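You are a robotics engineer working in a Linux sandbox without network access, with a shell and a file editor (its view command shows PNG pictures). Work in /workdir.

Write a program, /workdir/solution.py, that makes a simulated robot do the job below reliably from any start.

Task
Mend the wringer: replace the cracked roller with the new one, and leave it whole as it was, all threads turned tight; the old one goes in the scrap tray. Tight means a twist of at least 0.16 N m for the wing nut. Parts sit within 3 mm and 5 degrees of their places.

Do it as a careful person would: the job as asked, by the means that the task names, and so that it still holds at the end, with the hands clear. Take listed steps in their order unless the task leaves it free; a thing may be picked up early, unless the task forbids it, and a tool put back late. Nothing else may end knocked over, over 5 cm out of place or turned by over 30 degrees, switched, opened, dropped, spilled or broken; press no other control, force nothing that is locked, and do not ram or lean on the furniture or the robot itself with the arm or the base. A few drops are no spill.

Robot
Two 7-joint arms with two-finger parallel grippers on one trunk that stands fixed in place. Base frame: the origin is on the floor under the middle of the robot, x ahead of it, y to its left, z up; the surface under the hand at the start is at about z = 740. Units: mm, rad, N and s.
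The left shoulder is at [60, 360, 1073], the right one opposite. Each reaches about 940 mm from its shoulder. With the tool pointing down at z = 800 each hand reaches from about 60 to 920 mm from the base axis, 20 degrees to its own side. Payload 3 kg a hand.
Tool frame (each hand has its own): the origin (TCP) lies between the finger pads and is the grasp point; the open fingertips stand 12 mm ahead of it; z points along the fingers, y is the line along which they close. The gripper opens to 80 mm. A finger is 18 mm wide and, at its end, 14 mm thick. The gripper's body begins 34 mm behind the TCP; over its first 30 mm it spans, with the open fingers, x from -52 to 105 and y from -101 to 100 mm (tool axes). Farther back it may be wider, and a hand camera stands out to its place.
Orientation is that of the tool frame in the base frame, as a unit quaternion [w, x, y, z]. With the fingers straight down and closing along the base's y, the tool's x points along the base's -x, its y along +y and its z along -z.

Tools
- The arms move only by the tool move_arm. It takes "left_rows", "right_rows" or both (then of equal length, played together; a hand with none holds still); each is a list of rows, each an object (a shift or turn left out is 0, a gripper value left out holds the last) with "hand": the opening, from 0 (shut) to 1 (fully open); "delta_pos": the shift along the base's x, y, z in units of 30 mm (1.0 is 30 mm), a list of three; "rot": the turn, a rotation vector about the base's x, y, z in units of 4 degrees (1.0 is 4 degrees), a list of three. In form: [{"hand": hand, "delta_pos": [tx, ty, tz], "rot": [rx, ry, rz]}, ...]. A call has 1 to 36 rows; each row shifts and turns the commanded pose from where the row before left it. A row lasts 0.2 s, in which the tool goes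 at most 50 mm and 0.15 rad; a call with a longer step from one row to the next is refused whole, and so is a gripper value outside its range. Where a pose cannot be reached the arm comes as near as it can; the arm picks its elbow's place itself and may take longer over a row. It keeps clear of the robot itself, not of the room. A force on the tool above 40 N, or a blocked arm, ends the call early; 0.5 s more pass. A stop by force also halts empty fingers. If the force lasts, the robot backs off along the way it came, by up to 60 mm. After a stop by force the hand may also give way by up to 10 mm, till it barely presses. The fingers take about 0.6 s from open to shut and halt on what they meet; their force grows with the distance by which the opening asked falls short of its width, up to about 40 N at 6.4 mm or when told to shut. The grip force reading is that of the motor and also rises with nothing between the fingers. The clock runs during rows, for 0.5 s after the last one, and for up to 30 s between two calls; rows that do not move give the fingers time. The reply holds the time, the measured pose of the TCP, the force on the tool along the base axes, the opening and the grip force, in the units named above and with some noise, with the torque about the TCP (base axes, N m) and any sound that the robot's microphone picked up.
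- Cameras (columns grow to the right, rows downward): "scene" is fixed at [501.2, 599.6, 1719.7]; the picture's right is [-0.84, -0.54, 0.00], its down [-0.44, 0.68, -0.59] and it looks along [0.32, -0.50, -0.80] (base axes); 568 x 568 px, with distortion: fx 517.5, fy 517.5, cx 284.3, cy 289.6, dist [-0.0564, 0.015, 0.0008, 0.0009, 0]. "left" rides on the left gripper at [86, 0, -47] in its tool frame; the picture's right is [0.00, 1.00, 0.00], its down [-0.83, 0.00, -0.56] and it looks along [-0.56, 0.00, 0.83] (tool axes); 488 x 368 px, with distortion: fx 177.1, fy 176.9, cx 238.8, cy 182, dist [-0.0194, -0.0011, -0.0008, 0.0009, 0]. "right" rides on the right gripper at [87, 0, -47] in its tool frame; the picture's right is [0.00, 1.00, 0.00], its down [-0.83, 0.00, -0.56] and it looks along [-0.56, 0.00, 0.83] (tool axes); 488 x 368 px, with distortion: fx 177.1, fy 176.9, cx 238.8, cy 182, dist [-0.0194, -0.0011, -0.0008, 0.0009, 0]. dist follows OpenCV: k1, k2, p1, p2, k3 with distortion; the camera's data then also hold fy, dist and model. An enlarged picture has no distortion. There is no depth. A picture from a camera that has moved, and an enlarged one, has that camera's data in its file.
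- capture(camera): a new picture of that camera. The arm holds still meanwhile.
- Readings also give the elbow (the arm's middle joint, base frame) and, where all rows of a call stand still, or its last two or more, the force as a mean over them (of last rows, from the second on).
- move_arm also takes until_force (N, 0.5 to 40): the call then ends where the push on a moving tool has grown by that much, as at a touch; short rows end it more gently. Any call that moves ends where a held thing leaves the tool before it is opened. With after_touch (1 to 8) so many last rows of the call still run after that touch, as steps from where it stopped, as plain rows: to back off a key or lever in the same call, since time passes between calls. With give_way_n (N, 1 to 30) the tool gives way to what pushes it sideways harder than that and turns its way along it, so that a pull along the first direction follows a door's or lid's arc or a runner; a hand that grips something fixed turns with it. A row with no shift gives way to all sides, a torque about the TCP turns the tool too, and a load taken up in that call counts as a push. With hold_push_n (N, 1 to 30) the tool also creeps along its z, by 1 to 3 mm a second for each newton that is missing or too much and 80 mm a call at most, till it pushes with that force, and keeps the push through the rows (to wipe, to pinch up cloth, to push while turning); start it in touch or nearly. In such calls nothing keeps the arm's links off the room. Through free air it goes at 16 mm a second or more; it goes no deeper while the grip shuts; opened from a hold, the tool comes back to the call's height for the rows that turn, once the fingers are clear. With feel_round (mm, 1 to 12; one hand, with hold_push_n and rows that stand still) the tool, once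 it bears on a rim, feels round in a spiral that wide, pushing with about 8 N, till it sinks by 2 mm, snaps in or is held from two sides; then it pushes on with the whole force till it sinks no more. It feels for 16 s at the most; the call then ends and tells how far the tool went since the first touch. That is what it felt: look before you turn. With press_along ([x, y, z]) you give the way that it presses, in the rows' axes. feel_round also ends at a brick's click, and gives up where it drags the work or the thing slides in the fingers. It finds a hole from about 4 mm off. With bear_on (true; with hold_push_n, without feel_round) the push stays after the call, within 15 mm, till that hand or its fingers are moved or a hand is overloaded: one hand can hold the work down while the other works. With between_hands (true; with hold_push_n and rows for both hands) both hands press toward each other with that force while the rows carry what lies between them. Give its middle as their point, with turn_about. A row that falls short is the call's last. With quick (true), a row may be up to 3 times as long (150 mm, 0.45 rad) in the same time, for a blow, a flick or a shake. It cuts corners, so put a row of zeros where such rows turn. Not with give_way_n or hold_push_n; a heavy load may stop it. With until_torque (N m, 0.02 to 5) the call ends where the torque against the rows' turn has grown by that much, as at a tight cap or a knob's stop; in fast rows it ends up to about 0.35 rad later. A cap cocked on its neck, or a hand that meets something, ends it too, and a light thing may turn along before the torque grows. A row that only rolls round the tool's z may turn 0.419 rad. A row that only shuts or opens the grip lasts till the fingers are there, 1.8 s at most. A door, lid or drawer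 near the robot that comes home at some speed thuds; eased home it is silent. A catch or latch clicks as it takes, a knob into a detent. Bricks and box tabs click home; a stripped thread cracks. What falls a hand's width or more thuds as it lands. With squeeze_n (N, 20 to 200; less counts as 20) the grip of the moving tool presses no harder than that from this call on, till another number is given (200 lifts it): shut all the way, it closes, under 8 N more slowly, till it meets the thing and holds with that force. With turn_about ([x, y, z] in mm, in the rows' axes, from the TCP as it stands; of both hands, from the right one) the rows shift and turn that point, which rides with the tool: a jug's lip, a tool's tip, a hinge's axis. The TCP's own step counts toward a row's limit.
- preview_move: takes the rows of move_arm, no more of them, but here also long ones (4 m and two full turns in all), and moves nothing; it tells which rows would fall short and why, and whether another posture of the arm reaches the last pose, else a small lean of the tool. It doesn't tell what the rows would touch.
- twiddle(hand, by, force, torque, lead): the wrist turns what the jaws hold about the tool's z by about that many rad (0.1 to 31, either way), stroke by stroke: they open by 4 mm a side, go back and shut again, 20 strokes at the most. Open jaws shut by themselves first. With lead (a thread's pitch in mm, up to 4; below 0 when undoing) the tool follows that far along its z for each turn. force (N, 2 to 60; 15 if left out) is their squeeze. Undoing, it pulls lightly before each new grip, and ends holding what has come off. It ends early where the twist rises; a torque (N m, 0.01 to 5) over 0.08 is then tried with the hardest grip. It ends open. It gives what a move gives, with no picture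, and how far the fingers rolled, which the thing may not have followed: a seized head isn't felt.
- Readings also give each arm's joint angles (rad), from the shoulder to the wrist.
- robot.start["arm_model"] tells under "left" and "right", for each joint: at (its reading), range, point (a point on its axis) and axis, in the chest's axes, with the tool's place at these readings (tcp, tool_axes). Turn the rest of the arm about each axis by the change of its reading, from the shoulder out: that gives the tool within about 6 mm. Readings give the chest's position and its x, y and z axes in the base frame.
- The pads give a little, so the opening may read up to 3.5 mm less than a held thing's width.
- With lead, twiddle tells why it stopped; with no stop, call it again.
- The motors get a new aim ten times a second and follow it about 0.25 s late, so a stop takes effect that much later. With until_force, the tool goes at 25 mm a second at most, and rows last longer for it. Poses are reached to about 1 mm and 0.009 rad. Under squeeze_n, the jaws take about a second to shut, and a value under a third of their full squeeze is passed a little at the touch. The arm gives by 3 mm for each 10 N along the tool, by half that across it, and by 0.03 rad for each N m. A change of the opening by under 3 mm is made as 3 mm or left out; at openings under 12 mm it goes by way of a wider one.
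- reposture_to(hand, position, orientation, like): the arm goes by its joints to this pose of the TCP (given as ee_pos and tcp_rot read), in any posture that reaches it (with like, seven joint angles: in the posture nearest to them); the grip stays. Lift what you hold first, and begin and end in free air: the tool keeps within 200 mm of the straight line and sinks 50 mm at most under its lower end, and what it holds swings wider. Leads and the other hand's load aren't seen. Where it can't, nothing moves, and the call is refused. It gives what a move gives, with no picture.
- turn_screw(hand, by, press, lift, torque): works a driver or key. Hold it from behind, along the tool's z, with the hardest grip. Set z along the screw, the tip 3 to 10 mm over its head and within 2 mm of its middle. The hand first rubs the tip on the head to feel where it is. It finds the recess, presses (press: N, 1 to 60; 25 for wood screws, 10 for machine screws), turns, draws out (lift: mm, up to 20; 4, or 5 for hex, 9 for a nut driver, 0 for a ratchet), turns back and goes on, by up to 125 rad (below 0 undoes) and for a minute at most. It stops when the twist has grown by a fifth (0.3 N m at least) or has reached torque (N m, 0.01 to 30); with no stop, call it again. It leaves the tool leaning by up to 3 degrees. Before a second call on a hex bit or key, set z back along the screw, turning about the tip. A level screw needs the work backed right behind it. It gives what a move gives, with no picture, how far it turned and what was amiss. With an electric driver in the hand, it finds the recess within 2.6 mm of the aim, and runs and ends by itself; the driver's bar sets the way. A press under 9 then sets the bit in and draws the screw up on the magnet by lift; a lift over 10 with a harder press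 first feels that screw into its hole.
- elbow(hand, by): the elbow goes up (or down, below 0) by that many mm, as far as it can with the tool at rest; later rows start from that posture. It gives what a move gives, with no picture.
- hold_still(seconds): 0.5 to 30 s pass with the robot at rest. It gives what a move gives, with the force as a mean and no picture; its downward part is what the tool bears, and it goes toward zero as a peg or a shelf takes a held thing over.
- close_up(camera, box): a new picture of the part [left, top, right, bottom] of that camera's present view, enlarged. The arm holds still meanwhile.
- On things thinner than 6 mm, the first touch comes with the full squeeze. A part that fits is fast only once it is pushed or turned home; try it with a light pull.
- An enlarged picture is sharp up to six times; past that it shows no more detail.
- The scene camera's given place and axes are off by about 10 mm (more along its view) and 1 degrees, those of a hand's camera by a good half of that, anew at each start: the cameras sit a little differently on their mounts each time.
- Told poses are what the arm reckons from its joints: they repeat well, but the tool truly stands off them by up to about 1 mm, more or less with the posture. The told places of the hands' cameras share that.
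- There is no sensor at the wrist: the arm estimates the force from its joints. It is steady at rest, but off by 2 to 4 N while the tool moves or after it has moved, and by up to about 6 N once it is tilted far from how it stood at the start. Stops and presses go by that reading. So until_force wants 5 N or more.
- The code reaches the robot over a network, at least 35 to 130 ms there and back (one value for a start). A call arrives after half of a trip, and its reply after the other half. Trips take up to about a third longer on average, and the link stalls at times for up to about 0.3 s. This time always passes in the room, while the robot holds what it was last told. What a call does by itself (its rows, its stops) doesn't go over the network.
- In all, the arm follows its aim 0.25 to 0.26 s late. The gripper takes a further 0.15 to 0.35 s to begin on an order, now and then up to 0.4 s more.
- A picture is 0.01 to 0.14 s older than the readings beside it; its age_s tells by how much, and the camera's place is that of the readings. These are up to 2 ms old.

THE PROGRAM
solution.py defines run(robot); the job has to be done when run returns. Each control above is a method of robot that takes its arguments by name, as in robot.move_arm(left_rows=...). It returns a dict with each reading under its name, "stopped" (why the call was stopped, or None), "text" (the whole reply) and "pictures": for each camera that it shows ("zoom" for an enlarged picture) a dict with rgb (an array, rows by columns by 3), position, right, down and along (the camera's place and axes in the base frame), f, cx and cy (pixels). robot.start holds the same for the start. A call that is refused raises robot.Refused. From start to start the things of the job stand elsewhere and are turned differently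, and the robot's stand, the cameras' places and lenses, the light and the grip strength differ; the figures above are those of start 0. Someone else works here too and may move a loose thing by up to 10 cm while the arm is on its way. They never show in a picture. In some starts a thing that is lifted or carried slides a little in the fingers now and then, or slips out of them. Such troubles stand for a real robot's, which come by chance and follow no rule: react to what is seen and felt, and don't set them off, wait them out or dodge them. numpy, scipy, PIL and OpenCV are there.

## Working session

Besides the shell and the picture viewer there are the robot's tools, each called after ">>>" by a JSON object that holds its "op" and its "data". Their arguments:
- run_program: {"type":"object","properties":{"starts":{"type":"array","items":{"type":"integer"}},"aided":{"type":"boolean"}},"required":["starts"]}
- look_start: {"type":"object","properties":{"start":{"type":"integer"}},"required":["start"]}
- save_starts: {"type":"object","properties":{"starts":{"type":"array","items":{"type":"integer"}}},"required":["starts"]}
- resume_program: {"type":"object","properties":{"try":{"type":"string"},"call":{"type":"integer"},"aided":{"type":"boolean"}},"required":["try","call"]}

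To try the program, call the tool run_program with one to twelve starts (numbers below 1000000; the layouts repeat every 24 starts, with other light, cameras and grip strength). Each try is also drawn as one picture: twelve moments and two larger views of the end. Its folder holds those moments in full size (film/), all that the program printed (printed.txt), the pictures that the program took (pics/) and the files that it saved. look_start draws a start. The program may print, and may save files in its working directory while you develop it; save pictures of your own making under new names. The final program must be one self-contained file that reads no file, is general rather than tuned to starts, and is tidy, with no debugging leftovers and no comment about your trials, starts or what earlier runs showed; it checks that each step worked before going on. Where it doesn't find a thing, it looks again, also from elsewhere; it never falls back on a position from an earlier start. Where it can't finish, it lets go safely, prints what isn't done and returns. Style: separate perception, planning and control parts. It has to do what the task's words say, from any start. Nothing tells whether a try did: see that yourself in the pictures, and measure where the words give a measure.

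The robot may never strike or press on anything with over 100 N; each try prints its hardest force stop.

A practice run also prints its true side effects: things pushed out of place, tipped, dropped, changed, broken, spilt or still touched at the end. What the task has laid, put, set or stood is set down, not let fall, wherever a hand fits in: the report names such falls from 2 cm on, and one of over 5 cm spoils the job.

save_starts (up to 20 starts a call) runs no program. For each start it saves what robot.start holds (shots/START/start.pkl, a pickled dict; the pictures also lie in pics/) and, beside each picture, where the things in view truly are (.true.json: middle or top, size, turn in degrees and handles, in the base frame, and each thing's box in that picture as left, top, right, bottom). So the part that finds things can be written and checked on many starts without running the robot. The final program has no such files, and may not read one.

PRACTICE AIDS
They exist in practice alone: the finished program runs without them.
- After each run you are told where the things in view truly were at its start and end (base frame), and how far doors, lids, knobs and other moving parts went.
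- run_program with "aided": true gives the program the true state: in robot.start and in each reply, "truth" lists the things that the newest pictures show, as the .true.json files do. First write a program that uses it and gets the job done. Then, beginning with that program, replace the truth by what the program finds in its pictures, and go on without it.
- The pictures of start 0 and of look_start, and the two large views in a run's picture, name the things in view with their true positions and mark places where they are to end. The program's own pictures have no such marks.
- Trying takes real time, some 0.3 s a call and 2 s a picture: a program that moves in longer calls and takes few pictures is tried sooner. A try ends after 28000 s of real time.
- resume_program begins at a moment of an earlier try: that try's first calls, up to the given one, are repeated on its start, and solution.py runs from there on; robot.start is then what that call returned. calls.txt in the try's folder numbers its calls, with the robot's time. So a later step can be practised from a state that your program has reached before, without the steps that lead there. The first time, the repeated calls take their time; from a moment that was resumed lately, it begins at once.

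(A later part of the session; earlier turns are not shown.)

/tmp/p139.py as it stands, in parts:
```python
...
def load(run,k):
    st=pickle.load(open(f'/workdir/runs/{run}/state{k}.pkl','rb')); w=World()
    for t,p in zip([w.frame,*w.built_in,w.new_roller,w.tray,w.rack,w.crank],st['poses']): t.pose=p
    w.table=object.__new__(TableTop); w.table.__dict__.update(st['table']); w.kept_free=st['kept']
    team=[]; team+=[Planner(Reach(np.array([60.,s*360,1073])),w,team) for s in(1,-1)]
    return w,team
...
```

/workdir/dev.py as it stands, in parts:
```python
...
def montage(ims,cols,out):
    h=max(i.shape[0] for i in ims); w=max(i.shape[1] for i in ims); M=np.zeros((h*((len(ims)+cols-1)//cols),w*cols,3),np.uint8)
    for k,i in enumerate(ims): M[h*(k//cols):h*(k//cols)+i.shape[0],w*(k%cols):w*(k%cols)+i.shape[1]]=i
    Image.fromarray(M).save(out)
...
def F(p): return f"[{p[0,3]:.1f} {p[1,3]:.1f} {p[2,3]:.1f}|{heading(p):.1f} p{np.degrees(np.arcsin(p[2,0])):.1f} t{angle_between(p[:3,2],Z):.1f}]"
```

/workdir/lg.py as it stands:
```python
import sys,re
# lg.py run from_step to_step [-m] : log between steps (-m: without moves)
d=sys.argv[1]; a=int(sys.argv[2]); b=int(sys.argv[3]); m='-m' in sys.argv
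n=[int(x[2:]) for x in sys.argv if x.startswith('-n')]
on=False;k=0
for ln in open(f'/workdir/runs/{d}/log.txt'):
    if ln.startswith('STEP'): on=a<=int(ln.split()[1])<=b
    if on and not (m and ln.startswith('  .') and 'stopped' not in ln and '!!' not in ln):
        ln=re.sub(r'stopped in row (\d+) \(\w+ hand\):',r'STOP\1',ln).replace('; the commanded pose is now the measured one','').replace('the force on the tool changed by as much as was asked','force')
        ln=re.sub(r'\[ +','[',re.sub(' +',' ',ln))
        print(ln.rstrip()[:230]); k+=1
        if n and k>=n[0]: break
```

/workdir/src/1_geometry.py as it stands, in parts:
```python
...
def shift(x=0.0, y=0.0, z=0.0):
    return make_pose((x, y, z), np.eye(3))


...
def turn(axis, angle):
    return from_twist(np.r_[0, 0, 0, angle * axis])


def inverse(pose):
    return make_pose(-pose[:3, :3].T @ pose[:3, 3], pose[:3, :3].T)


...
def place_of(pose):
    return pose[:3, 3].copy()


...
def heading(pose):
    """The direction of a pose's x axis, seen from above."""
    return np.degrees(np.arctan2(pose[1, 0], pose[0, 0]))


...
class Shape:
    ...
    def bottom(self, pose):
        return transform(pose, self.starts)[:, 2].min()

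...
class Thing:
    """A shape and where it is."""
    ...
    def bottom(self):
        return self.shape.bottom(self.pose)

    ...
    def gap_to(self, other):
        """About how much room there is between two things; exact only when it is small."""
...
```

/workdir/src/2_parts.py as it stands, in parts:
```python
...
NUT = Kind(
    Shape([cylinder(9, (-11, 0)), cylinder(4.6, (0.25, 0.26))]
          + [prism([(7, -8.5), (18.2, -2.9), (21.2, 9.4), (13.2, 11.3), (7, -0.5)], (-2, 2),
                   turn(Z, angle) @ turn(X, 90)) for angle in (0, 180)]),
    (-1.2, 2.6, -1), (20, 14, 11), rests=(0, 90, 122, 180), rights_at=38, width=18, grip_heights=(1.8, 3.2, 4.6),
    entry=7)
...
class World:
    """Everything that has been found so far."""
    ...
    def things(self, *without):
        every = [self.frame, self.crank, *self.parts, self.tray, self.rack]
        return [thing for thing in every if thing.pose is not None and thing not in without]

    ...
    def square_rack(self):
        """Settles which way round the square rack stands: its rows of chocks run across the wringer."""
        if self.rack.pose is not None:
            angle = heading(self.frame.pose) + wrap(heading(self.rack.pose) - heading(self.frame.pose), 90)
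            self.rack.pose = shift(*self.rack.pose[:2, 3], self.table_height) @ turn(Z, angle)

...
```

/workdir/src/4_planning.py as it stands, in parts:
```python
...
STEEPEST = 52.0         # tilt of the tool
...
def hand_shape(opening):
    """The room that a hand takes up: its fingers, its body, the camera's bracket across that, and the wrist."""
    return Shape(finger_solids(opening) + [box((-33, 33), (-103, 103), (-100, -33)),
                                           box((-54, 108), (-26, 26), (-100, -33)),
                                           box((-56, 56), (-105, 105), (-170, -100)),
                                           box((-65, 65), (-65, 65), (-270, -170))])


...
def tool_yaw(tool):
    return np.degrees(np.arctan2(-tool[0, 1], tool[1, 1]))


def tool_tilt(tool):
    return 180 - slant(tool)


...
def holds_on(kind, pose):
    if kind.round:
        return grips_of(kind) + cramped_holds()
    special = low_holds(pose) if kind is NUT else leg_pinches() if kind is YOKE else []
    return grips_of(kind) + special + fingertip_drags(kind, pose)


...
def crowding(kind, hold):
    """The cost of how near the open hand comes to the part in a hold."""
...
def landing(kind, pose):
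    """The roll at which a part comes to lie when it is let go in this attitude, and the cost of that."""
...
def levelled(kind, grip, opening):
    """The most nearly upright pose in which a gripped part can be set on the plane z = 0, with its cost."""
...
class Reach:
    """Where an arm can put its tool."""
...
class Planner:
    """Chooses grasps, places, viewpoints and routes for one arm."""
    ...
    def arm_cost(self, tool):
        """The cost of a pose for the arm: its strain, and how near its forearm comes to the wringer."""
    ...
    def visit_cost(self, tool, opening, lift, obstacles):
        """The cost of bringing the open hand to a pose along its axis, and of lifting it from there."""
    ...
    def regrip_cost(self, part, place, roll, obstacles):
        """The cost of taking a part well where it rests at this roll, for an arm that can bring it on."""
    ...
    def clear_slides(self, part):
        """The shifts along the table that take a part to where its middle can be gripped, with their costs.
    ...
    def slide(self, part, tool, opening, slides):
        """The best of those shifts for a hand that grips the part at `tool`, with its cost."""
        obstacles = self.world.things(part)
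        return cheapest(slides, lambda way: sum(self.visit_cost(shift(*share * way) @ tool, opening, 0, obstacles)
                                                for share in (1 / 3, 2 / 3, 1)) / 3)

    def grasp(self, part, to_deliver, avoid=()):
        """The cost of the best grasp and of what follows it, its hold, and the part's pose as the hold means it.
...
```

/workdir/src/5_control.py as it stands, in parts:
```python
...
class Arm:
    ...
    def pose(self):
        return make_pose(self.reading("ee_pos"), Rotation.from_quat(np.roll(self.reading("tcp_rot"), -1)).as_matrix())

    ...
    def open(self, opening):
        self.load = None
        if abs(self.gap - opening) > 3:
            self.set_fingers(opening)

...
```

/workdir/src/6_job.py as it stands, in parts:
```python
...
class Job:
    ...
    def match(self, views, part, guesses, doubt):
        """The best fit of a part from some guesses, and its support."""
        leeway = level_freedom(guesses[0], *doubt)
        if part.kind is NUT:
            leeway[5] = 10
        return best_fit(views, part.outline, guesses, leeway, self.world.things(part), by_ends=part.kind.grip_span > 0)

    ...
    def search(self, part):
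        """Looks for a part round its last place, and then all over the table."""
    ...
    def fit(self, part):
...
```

```bash
cd /workdir && python3 lg.py 065_start202 5 5 | grep -v 'sightings.*q=0\.[0-5]' | cut -c1-150 | head -78
```

```text
STEP 5 put the cracked roller in the scrap tray call 236 t=413.4
 .237 t417 l n13 [559.2 399.5 1089.9] y0.1 F[2. 0.5 0.1] Tz-0.04 g34.1 j7=-0.08
 .239 t420 r n11 [779.2 -279.1 925.2] y0.3 F[0.1 -0.6 0.4] Tz-0.13 g28.3 j7=0.11
 fit43 revisit tray q=0.93 [819.2 -281.6 740.0|155.2 p0.8 r0.2] from [819.1 -281.6 739.3|155.4 p0.6 r0.4] n1 0.1s
 .241 t429 r n1 [779.1 -279.3 925.3] y0.3 F[0.1 -0.6 0.3] Tz-0.13 g66.3 j7=0.11
 .242 t433 r n19 [741.5 62.6 908.9] y90.1 F[-0.4 -0.7 -1.8] Tz0.12 g66.3 j7=-0.62
 fit44 confirm roller q=0.99 [768.6 50.1 844.4|90.1 p0.3 r-24.0] from [770.0 50.5 844.1|90.0 p0.0 r-24.0] n1 0.1s
 .244 t435 r n4 [755. 62.4 874.7] y89.8 F[-0.5 -1.3 -2.5] Tz0.28 g66.3 j7=-0.64
 .245 t438 r n14 [768.3 62.3 845.9] y89.8 F[-1.5 0.7 -1.9] Tz0.30 g66.3 j7=-0.65
 .246 t441 r n1 [769.1 62.3 845. ] y89.7 F[-1.4 0.9 -3.2] Tz0.25 g43.6 j7=-0.65
 .247 t446 r n25 [768.5 63. 922. ] y89.7 F[-1.3 -0.3 -5.7] Tz0.25 g43.6 j7=-0.70
 fit45 inspect_grip roller q=0.99 [768.0 50.7 921.7|90.1 p0.1 r-24.1] from [768.8 50.7 922.0|90.2 p0.3 r-24.1] n5 0.4s
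 .249 t452 r n36 [678.5 -65.3 867.4] y89.9 F[0.7 0.7 -1.8] Tz0.10 g23.7 j7=-0.54 STOP17 the held thing left the tool !!heard: thud
Setback (put the cracked roller in the scrap tray): STOP17 the held thing left the tool.
 .250 t453 l n1 [560.1 399.7 1090.2] y0.1 F[1.7 -1.9 0.3] Tz-0.03 g54.0 j7=-0.08
 .251 t455 r n4 [678.3 -65.4 895.9] y89.9 F[-0.4 0.1 -1.9] Tz0.04 g0.0 j7=-0.58
Setback (backing off): the cracked roller slipped out of the fingers.
 .252 t456 r n1 [678.3 -65.3 896. ] y89.9 F[-0.4 0.1 -1.9] Tz0.04 g54.5 j7=-0.58
 .253 t458 r n5 [659.9 -65.8 936.9] y89.9 F[-0.2 1.3 -1.6] Tz-0.02 g54.5 j7=-0.62
 .255 t462 r n18 [607.7 -75.2 988.6] y-0.1 F[-0.7 -0.5 0.4] Tz0.02 g54.5 j7=0.46
 fit46 sightings roller q=0.98 [644.2 -38.1 763.8|90.3 p-0.1 r-0.1] from [650.4 -33.6 762.1|93.9 p0.0 r0.0] n1 0.1s
 fit51 sightings roller q=0.64 [766.1 44.4 861.4|85.7 p-3.8 r-0.5] from [770.0 50.5 866.1|89.9 p-10.2 r-0.1] n1 0.1s
 fit52 sightings roller q=0.61 [762.1 47.3 864.9|94.4 p3.6 r-0.1] from [770.0 50.5 866.1|90.0 p10.3 r-0.1] n1 0.1s
 .263 t467 r n13 [617.8 -103.3 964. ] y70.0 F[0.3 -0.8 0.5] Tz-0.09 g54.5 j7=-0.69
 fit54 <genexpr> roller q=0.95 [644.7 -38.4 762.9|90.5 p0.4 r0.9] from [644.2 -38.1 763.8|90.3 p-0.1 r-0.1] n1 0.1s
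 .266 t471 r n13 [779.6 -278.8 925.7] y0.1 F[2. -0.6 0.7] Tz-0.08 g54.5 j7=0.10
 fit55 revisit tray q=0.97 [819.2 -281.4 740.2|155.3 p0.6 r-0.2] from [819.2 -281.6 740.1|155.2 p0.0 r0.0] n1 0.1s
 .268 t480 r n1 [779.6 -278.8 925.7] y0.1 F[1.9 -0.5 0.7] Tz-0.08 g66.6 j7=0.10
 .269 t483 r n16 [644. 4.6 838.6] y90.5 F[0.7 -0.4 0.9] Tz0.03 g66.6 j7=-0.80
 fit56 confirm roller q=0.99 [644.6 -38.0 763.2|90.3 p-0.1 r0.0] from [644.7 -38.4 762.8|90.5 p0.4 r0.0] n2 0.2s
 .271 t485 r n4 [644.1 1.3 801.9] y90.5 F[0.4 -0.3 -0.3] Tz-0.06 g66.6 j7=-0.79
 .272 t488 r n13 [644.4 -1.5 769.6] y90.5 F[1.1 0.3 0.4] Tz0.04 g66.6 j7=-0.78
 .273 t490 r n1 [644.6 -1.5 769.7] y90.5 F[1.1 0.4 0.3] Tz0.03 g43.6 j7=-0.78
 .274 t493 r n12 [644.1 -1.3 794.2] y90.5 F[0.2 -0.4 -4.7] Tz-0.10 g43.6 j7=-0.79
 fit57 inspect_grip roller q=0.99 [644.1 -37.4 786.8|90.5 p1.2 r0.2] from [645.0 -37.4 788.1|90.3 p-0.3 r0.2] n5 0.5s
 .276 t502 r n35 [761.2 -490.5 801.6] y170.1 F[-0.1 0. 3.7] Tz0.20 g43.0 j7=-2.86
 fit58 inspect_grip roller q=0.97 [794.5 -496.3 787.7|170.1 p10.2 r0.4] from [797.0 -495.9 795.3|169.8 p-0.5 r0.4] n5 0.4s
 .278 t504 r n3 [760.1 -489.9 797.1] y170.4 F[0.5 0.9 -4.9] Tz0.11 g43.0 j7=-2.77
 .279 t506 r n15 [760.3 -489.9 795.4] y170.4 F[0.3 1. -3.1] Tz0.04 g43.0 j7=-2.77 STOP3 force; the commanded pose now lies on the row's line, as far a
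 .280 t507 r n1 [760.4 -489.8 795.5] y170.4 F[0.1 1.1 -0.5] Tz-0.01 g55.0 j7=-2.77
 .281 t509 r n6 [740.5 -486.5 862.3] y170.4 F[-1.1 0.2 -0.9] Tz-0.11 g55.0 j7=-2.80
 fit59 confirm roller q=0.38 [795.9 -496.2 762.5|171.5 p-0.1 r0.0] from [796.1 -496.9 762.1|170.3 p0.0 r0.0] n2 0.1s
 .284 t515 r n26 [724.6 -493.1 988.9] y-0.1 F[-0.1 0.1 0.6] Tz0.01 g55.0 j7=-0.19
 .290 t518 r n7 [758.5 -506.2 1035.8] y19.8 F[0.6 -0.8 1.6] Tz-0.26 g55.0 j7=-0.52
 .296 t521 r n5 [774.5 -506.5 972.9] y29.8 F[0.4 -0.5 1.3] Tz-0.06 g55.0 j7=-0.65
 fit66 <genexpr> roller q=0.91 [800.7 -493.1 785.9|169.4 p10.5 r1.7] from [806.5 -491.6 763.5|168.4 p0.7 r0.2] n1 0.1s
 .298 t523 r n1 [774.5 -506.5 972.9] y29.8 F[0.3 -0.5 1.2] Tz-0.07 g66.0 j7=-0.65
 .299 t526 r n9 [789.8 -490.7 859.7] y-10.7 F[0.2 -0.8 0.2] Tz-0.09 g66.0 j7=-0.01
 fit67 confirm roller q=0.92 [802.1 -493.3 785.2|169.6 p11.3 r0.3] from [800.7 -493.1 785.9|169.4 p10.5 r0.0] n2 0.2s
 .301 t527 r n4 [785.5 -490. 822. ] y-10.1 F[0.9 -0.3 0.4] Tz0.05 g66.0 j7=-0.02
 .302 t530 r n13 [779. -488.3 790.2] y-10.2 F[1.3 -0.8 1.1] Tz-0.04 g66.0 j7=-0.01
 .303 t532 r n1 [778.9 -488.4 790.3] y-10.2 F[0.6 -0.5 2.1] Tz-0.14 g43.6 j7=-0.01
 .304 t535 r n12 [778.2 -488.5 814.5] y-10.2 F[0.6 0.2 -5.1] Tz-0.09 g43.6 j7=-0.01
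 fit68 inspect_grip roller q=0.71 [801.4 -492.3 809.2|169.5 p11.4 r0.1] from [801.0 -492.9 809.2|169.7 p11.5 r0.2] n5 0.7s
 .306 t540 r n14 [796. -270.5 800.6] y-24.6 F[1. -0.9 -5.4] Tz0.00 g43.6 j7=0.52
 fit69 inspect_grip roller q=0.72 [818.3 -280.1 800.7|155.1 p0.1 r-0.0] from [817.8 -280.6 800.5|155.3 p0.4 r0.0] n5 0.6s
 .308 t542 r n2 [797.6 -270.9 802.6] y-24.6 F[1.1 -1.1 -4.7] Tz-0.05 g43.6 j7=0.52
 fit70 confirm tray q=0.30 [818.3 -281.8 740.2|152.2 p0.4 r0.0] from [819.2 -281.4 740.1|155.3 p0.0 r0.0] n1 0.0s
 .311 t546 r n14 [779.9 -438. 926.9] y-0.2 F[0.1 -0.2 -3.4] Tz0.09 g43.6 j7=-0.10
 fit71 revisit tray q=0.08 [819.5 -280.9 740.1|154.9 p0.0 r-0.0] from [819.2 -281.4 740.1|155.3 p0.0 r0.0] n1 0.1s
 .314 t548 r n7 [748.4 -438.1 989.5] y-0.2 F[0.2 -0.2 -4.3] Tz0.08 g43.6 j7=-0.11
 fit73 sightings tray q=0.67 [909.3 -176.7 737.1|171.5 p-1.3 r1.5] from [908.2 -160.4 740.1|173.1 p0.0 r0.0] n1 0.1s
 .321 t557 r n31 [718.4 -222.2 993.5] y69.8 F[0.3 -0.5 -3.4] Tz-0.08 g43.6 j7=-0.91
 fit76 <genexpr> tray q=0.44 [909.9 -176.7 736.9|171.7 p-1.0 r1.7] from [909.3 -176.7 737.1|171.5 p-1.3 r1.5] n1 0.1s
 .324 t561 r n13 [645.9 -323.7 987.3] y79.8 F[0.6 -0.9 -5. ] Tz-0.07 g43.6 j7=-1.16
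 fit77 sightings tray q=0.70 [920.8 -443.3 740.5|30.0 p1.6 r-0.7] from [924.2 -428.4 740.1|46.2 p0.0 r0.0] n1 0.1s
 .328 t567 r n20 [807.7 -298. 963.8] y10.2 F[0.1 -0.5 -4.7] Tz-0.04 g43.6 j7=-0.07
 fit78 <genexpr> tray q=0.67 [929.7 -443.2 734.1|29.9 p0.5 r-2.6] from [920.8 -443.3 740.5|30.0 p1.6 r-0.7] n1 0.1s
 .331 t569 l n7 [659.2 382.8 970.9] y0.2 F[1.3 -1.1 -0.7] Tz0.00 g54.0 j7=0.02
 fit79 sightings tray q=0.64 [512.1 221.3 727.6|89.5 p1.2 r-2.8] from [531.2 229.6 740.1|80.8 p0.0 r0.0] n1 0.1s
 fit81 sightings tray q=0.60 [848.3 652.5 739.1|2.5 p-2.2 r-0.8] from [835.2 661.6 740.1|11.5 p0.0 r0.0] n1 0.1s
 .338 t574 l n13 [498.2 267.2 946.3] y-69.8 F[1.7 -0.6 -0.3] Tz0.11 g54.0 j7=-0.82
 fit83 <genexpr> tray q=0.56 [510.0 228.3 721.1|89.6 p0.0 r0.5] from [512.1 221.3 727.6|89.5 p1.2 r-2.8] n1 0.1s
 .341 t578 l n17 [774.1 611.4 945.8] y30.0 F[2.8 -0.4 -0.9] Tz0.11 g54.0 j7=0.18
 fit84 <genexpr> tray q=0.43 [853.2 675.5 727.2|0.1 p-0.1 r-12.6] from [848.3 652.5 739.1|2.5 p-2.2 r-0.8] n1 0.1s
 .343 t581 l n11 [560.1 399.7 1090. ] y0.0 F[-0.4 0.2 -1. ] Tz0.03 g54.0 j7=-0.08
 .345 t587 r n26 [557. -321.7 987.4] y80.0 F[1.1 -1.3 -2.5] Tz0.00 g43.6 j7=-1.17
 .351 t592 l n13 [659.6 52.2 971.2] y-0.1 F[0.4 0.9 0.4] Tz0.07 g54.0 j7=0.54Traceback (most recent call last):
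  File "/workdir/lg.py", line 11, in <module>
    print(ln.rstrip()[:230]); k+=1
    ~~~~~^^^^^^^^^^^^^^^^^^^
BrokenPipeError: [Errno 32] Broken pipe
```

View /workdir/runs/065_start202/film.png

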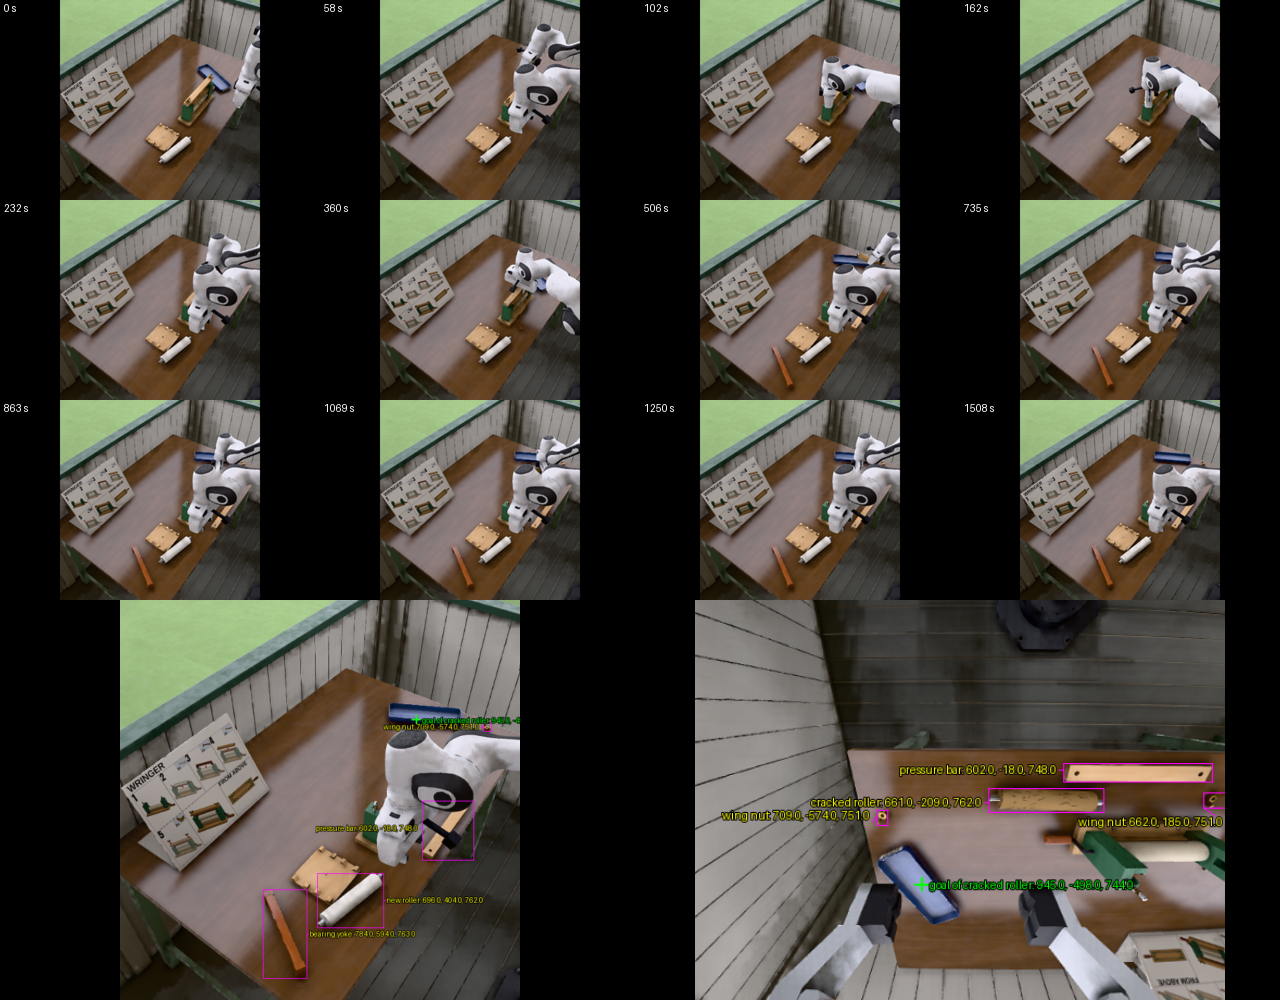

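```bash
cd /workdir && cat > t12.py <<'E'
import glob,re,collections,numpy as np
S=collections.defaultdict(list)
for f in sorted(glob.glob('runs/0[3-6]*/log.txt')):
    run=f.split('/')[1]; tcp=None
    for ln in open(f):
        m=re.match(r'  \.\d+ t\d+ \w n\d+ \[ *([-\d.]+) +([-\d.]+) +([-\d.]+) *\]',ln)
        if m: tcp=np.array(list(map(float,m.groups())))
        m=re.match(r'  fit(\d+) inspect_grip (roller|yoke|bar) q=([\d.]+) \[(\S+) (\S+) (\S+)\|(\S+) p(\S+) r\S+\] from \[(\S+) (\S+) (\S+)\|(\S+) p(\S+) ',ln)
        if m:
            v=list(map(float,m.groups()[2:])); h=np.radians(v[4]); off=abs((tcp[:2]-v[1:3])@[np.cos(h),np.sin(h)])
            d=abs(v[5]-v[10]); S[m[2],int(round(off/12))*12].append(d)
            if d>4: print(run,m[1],m[2],'off',round(off),'d',round(d,1),'q',v[0])
for k in sorted(S): a=np.array(S[k]); print(k,len(a),'>2:',(a>2).sum(),'>5:',(a>5).sum(),'max',a.max().round(1))
E
python3 t12.py | tail -42; python3 lg.py 065_start210 1 1 | grep -v 'sightings.*q=0\.[0-5]' | cut -c1-150 | tail -12;  python3 lg.py 065_start210 9 9 | grep -v 'sightings.*q=0\.[0-5]' | cut -c1-150 | sed -n 1,8p
```

```text
043_start122 3 roller off 12 d 6.6 q 0.95
043_start122 4 roller off 11 d 16.8 q 0.94
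048_start132 53 roller off 11 d 4.1 q 0.84
048_start136 45 roller off 11 d 6.8 q 1.0
048_start140 65 roller off 24 d 5.0 q 0.99
048_start140 106 roller off 24 d 4.3 q 0.39
049_start139 46 roller off 11 d 4.8 q 0.94
049_start146 51 roller off 13 d 4.9 q 0.79
049_start146 52 roller off 12 d 6.0 q 0.97
051_start158 68 roller off 20 d 7.3 q 0.72
051_start158 69 roller off 25 d 7.1 q 0.97
053_start172 62 roller off 22 d 6.0 q 0.97
055_start165 15 bar off 1 d 6.0 q 0.99
055_start165 16 bar off 1 d 4.2 q 0.98
055_start165 45 bar off 1 d 5.7 q 0.97
055_start165 46 bar off 2 d 5.7 q 0.96
055_start165 47 bar off 1 d 5.7 q 0.92
055_start165 56 bar off 1 d 5.1 q 0.62
056_start165 22 bar off 1 d 5.1 q 1.0
056_start165 25 bar off 1 d 4.1 q 0.99
056_start165 46 bar off 1 d 4.7 q 0.98
057_start165 11 roller off 8 d 4.5 q 0.89
057_start165 13 roller off 8 d 8.0 q 0.96
057_start165 14 roller off 9 d 5.3 q 0.99
057_start165 17 roller off 10 d 8.8 q 1.0
059_start187 45 roller off 11 d 15.2 q 0.79
065_start202 58 roller off 34 d 10.7 q 0.97
065_start202 98 roller off 24 d 6.9 q 0.92
065_start207 45 roller off 12 d 13.0 q 1.0
065_start209 42 yoke off 2 d 12.1 q 0.84
('bar', 0) 637 >2: 41 >5: 6 max 6.0
('bar', 12) 35 >2: 2 >5: 0 max 2.9
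('bar', 24) 4 >2: 0 >5: 0 max 0.5
('bar', 72) 2 >2: 0 >5: 0 max 0.2
('bar', 132) 4 >2: 0 >5: 0 max 0.8
('roller', 0) 107 >2: 0 >5: 0 max 1.4
('roller', 12) 459 >2: 41 >5: 14 max 16.8
('roller', 24) 56 >2: 12 >5: 4 max 7.3
('roller', 36) 4 >2: 1 >5: 1 max 10.7
('yoke', 0) 497 >2: 3 >5: 1 max 12.1
('yoke', 12) 31 >2: 0 >5: 0 max 1.9
('yoke', 120) 34 >2: 0 >5: 0 max 1.1
 .115 t185 l n2 [720.3 83.4 935.9] y22.4 F[-1.7 -0.1 -0.5] Tz-0.15 g16.3 j7=0.86
 .116 t186 l n3 [720.6 83.4 960.8] y22.3 F[-0.1 -0.2 0.1] Tz-0.22 g16.3 j7=0.85
 fit28 inspect_grip nut q=0.98 [723.6 84.8 961.7|0.4 p0.2 r0.2] from [721.9 83.9 962.0|25.4 p0.1 r-0.0] n3 0.4s
 .118 t190 l n23 [721.2 178. 922.5] y30.7 F[-0.2 -0.6 1.6] Tz0.12 g0.0 j7=0.85 STOP7 the held thing left the tool !!heard: thud
Setback (take off the left wing nut): the left wing nut slipped out of the fingers.
 .119 t192 l n1 [721.1 177.8 922.7] y30.7 F[-0.3 -0.2 1.8] Tz0.08 g54.1 j7=0.85
 .120 t193 l n4 [721.2 178.4 967.8] y30.7 F[-1.4 0. -1. ] Tz-0.14 g54.1 j7=0.85
 .122 t195 l n8 [655.2 179.8 976.3] y0.2 F[-1.3 0.1 1.3] Tz-0.11 g54.1 j7=0.33
 fit30 sightings nut q=0.98 [746.6 131.0 746.0|32.4 p-18.8 r71.2] from [746.0 133.9 749.0|20.0 p0.0 r90.0] n12 0.9s
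 .127 t203 l n13 [712.4 225. 984.6] y-70.0 F[-1.6 -0.4 0.5] Tz0.04 g54.1 j7=-0.88
 fit39 <genexpr> nut q=0.97 [745.1 131.2 748.5|32.3 p-19.3 r70.7] from [746.6 131.0 746.0|32.4 p-18.8 r71.2] n1 0.1s
 done [745.1 131.2 748.9|32.3 p-19.3 r70.7] truth []
STEP 9 screw on the left wing nut call 447 t=769.4
TRACE make_room ['left wing nut']
Setback (screw on the left wing nut): no hand can take the left wing nut as it lies.
 .448 t772 r n1 [720.3 -50.3 984.4] y89.8 F[2.2 0.4 -1.1] Tz0.16 g53.6 j7=-1.17
 .449 t775 r n16 [560.2 -399.9 1090.1] y-0.1 F[2. 0.3 -0.8] Tz-0.03 g53.6 j7=-0.05
 .451 t779 l n17 [675.6 130.8 975.9] y0.1 F[-0.3 0.1 0.5] Tz0.05 g55.2 j7=0.30
 fit174 sightings nut q=0.96 [746.5 131.5 745.6|32.5 p-18.8 r71.2] from [739.1 131.2 749.0|60.0 p0.0 r90.0] n12 0.9s
 fit183 sightings nut q=0.85 [722.1 77.9 926.1|144.4 p1.3 r0.6] from [720.7 83.6 926.0|150.0 p-0.0 r-0.0] n1 0.1s
```

```bash
cd /workdir && python3 - <<'E'
from dev import *
import re
L=[ln for ln in open('runs/065_start210/log.txt') if '<genexpr> nut' in ln]
n=re.search(r'fit(\d+)',L[-1])[1]
montage([np.array(Image.open(f'runs/065_start210/fit{n}.jpg'))],1,'/tmp/m.png')
st=pickle.load(open('runs/065_start210/state9.pkl','rb')); print([F(p) if p is not None else None for p in st['poses']])
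E
```

```text
['[721.0 -50.4 740.0|90.0 p0.0 t0.0]', '[745.1 131.2 748.9|32.3 p-19.3 t90.0]', '[614.7 -233.2 750.2|179.6 p-0.1 t0.3]', '[720.2 -50.2 906.2|90.0 p0.1 t0.8]', '[720.0 -50.3 875.5|90.1 p0.2 t0.8]', '[797.6 -365.2 767.4|-4.5 p-0.4 t0.5]', '[720.9 -50.7 845.0|89.8 p-0.1 t5.8]', '[796.2 -365.5 740.0|175.5 p0.0 t0.0]', '[760.9 269.1 740.0|90.3 p0.0 t0.0]', '[721.0 -50.4 740.0|90.0 p0.0 t0.0]']
```

View /tmp/m.png

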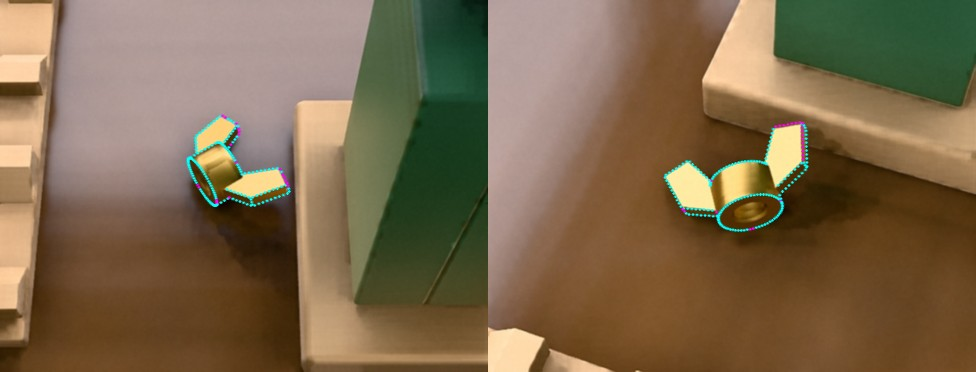

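```bash
cd /workdir && cat > st.py <<'E'
from dev import *
def load(run,k):
    st=pickle.load(open(f'/workdir/runs/{run}/state{k}.pkl','rb')); w=World()
    for t,p in zip([w.frame,*w.built_in,w.new_roller,w.tray,w.rack,w.crank],st['poses']): t.pose=p
    w.table=object.__new__(TableTop); w.table.__dict__.update(st['table']); w.square_rack(); w.kept_free=st.get('kept',[])
    team=[]; team+=[Planner(Reach(np.array([60,s*360,1073.])),w,team) for s in (1,-1)]
    return w,team
E
python3 - <<'E'
from st import *
w,team=load('065_start210',9); n=w.nuts[0]; p=team[0]
print(p.grasp(n,True)[0]); sl=p.clear_slides(n); print(len(sl),sorted((round(c),tuple(np.round(x))) for c,x in sl)[:5])
obs=w.things(n)
ok=[]
for h in holds_on(NUT,n.pose):
    tool=n.pose@h.pose
    if tool_tilt(tool)<STEEPEST:
        c=p.visit_cost(tool,h.opening,27,obs)
        if c<np.inf: ok.append((round(c+h.cost),h.width,round(tool_yaw(tool)),round(tool_tilt(tool)),crowding(NUT,h),round(levelled(NUT,inverse(h.pose),h.opening)[0],1) if h.lifts else p.slide(n,tool,0,sl)[0]))
print(len(ok)); [print(o) for o in sorted(ok)[:30]]
print([round(n.gap_to(t),1) for t in obs])
E
```

```text
inf
0 []
0
[np.float64(2.6), np.float64(247.1), np.float64(340.5), np.float64(65.0), np.float64(73.6), np.float64(353.9), np.float64(61.6), np.float64(324.8), np.float64(32.3)]
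```

```bash
cd /workdir && python3 - <<'E'
from st import *
w,team=load('065_start210',9); n=w.nuts[0]; p=team[0]
obs=w.things(n); out=[]
for h in holds_on(NUT,n.pose):
    tool=n.pose@h.pose
    if tool_tilt(tool)<STEEPEST and hand_shape(h.opening).bottom(tool)>739.5:
        g=[Thing(hand_shape(h.opening),tool).gap_to(t) for t in obs]
        out.append((round(-min(g),1),int(np.argmin(g)),round(h.width),round(tool_yaw(tool)),round(tool_tilt(tool)),np.round(place_of(tool)),round(p.arm_cost(tool),1)))
for o in sorted(out,key=lambda o:o[0])[:14]: print(o)
start = shift(*n.pose[:2, 3], 740) @ turn(Z, heading(n.pose))
for way in [(-100,20,0),(-140,40,0),(100,0,0),(-120,0,0)]:
    print(way,p.regrip_cost(n,shift(*way)@start,landing(NUT,n.pose)[0],obs), landing(NUT,n.pose))
E
```

```text
(np.float64(3.6), 8, 40, -88, 24, array([748., 132., 756.]), 0)
(np.float64(3.8), 8, 36, -103, 24, array([748., 131., 756.]), np.float64(12.5))
(np.float64(4.2), 0, 0, -88, 24, array([746., 126., 776.]), 0)
(np.float64(4.5), 8, 40, -73, 24, array([747., 132., 756.]), 0)
(np.float64(5.1), 0, 36, -103, 16, array([748., 131., 755.]), np.float64(10.2))
(np.float64(5.1), 0, 0, -118, 24, array([745., 127., 776.]), 0)
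(np.float64(5.7), 0, 0, -148, 24, array([743., 128., 776.]), np.float64(11.5))
(np.float64(5.8), 0, 40, -88, 16, array([748., 132., 755.]), np.float64(0.6))
(np.float64(6.2), 0, 27, 17, 40, array([748., 131., 756.]), inf)
(np.float64(7.1), 0, 0, 2, 36, array([746., 130., 776.]), inf)
(np.float64(7.3), 0, 22, -148, 16, array([745., 131., 755.]), np.float64(22.7))
(np.float64(7.5), 0, 27, -163, 24, array([745., 130., 756.]), inf)
(np.float64(7.5), 0, 32, -118, 16, array([747., 130., 755.]), np.float64(18.4))
(np.float64(7.5), 0, 27, 17, 24, array([745., 130., 756.]), inf)
(-100, 20, 0) inf (np.float64(90.0), np.float64(270.0))
(-140, 40, 0) inf (np.float64(90.0), np.float64(270.0))
(100, 0, 0) inf (np.float64(90.0), np.float64(270.0))
(-120, 0, 0) inf (np.float64(90.0), np.float64(270.0))
```

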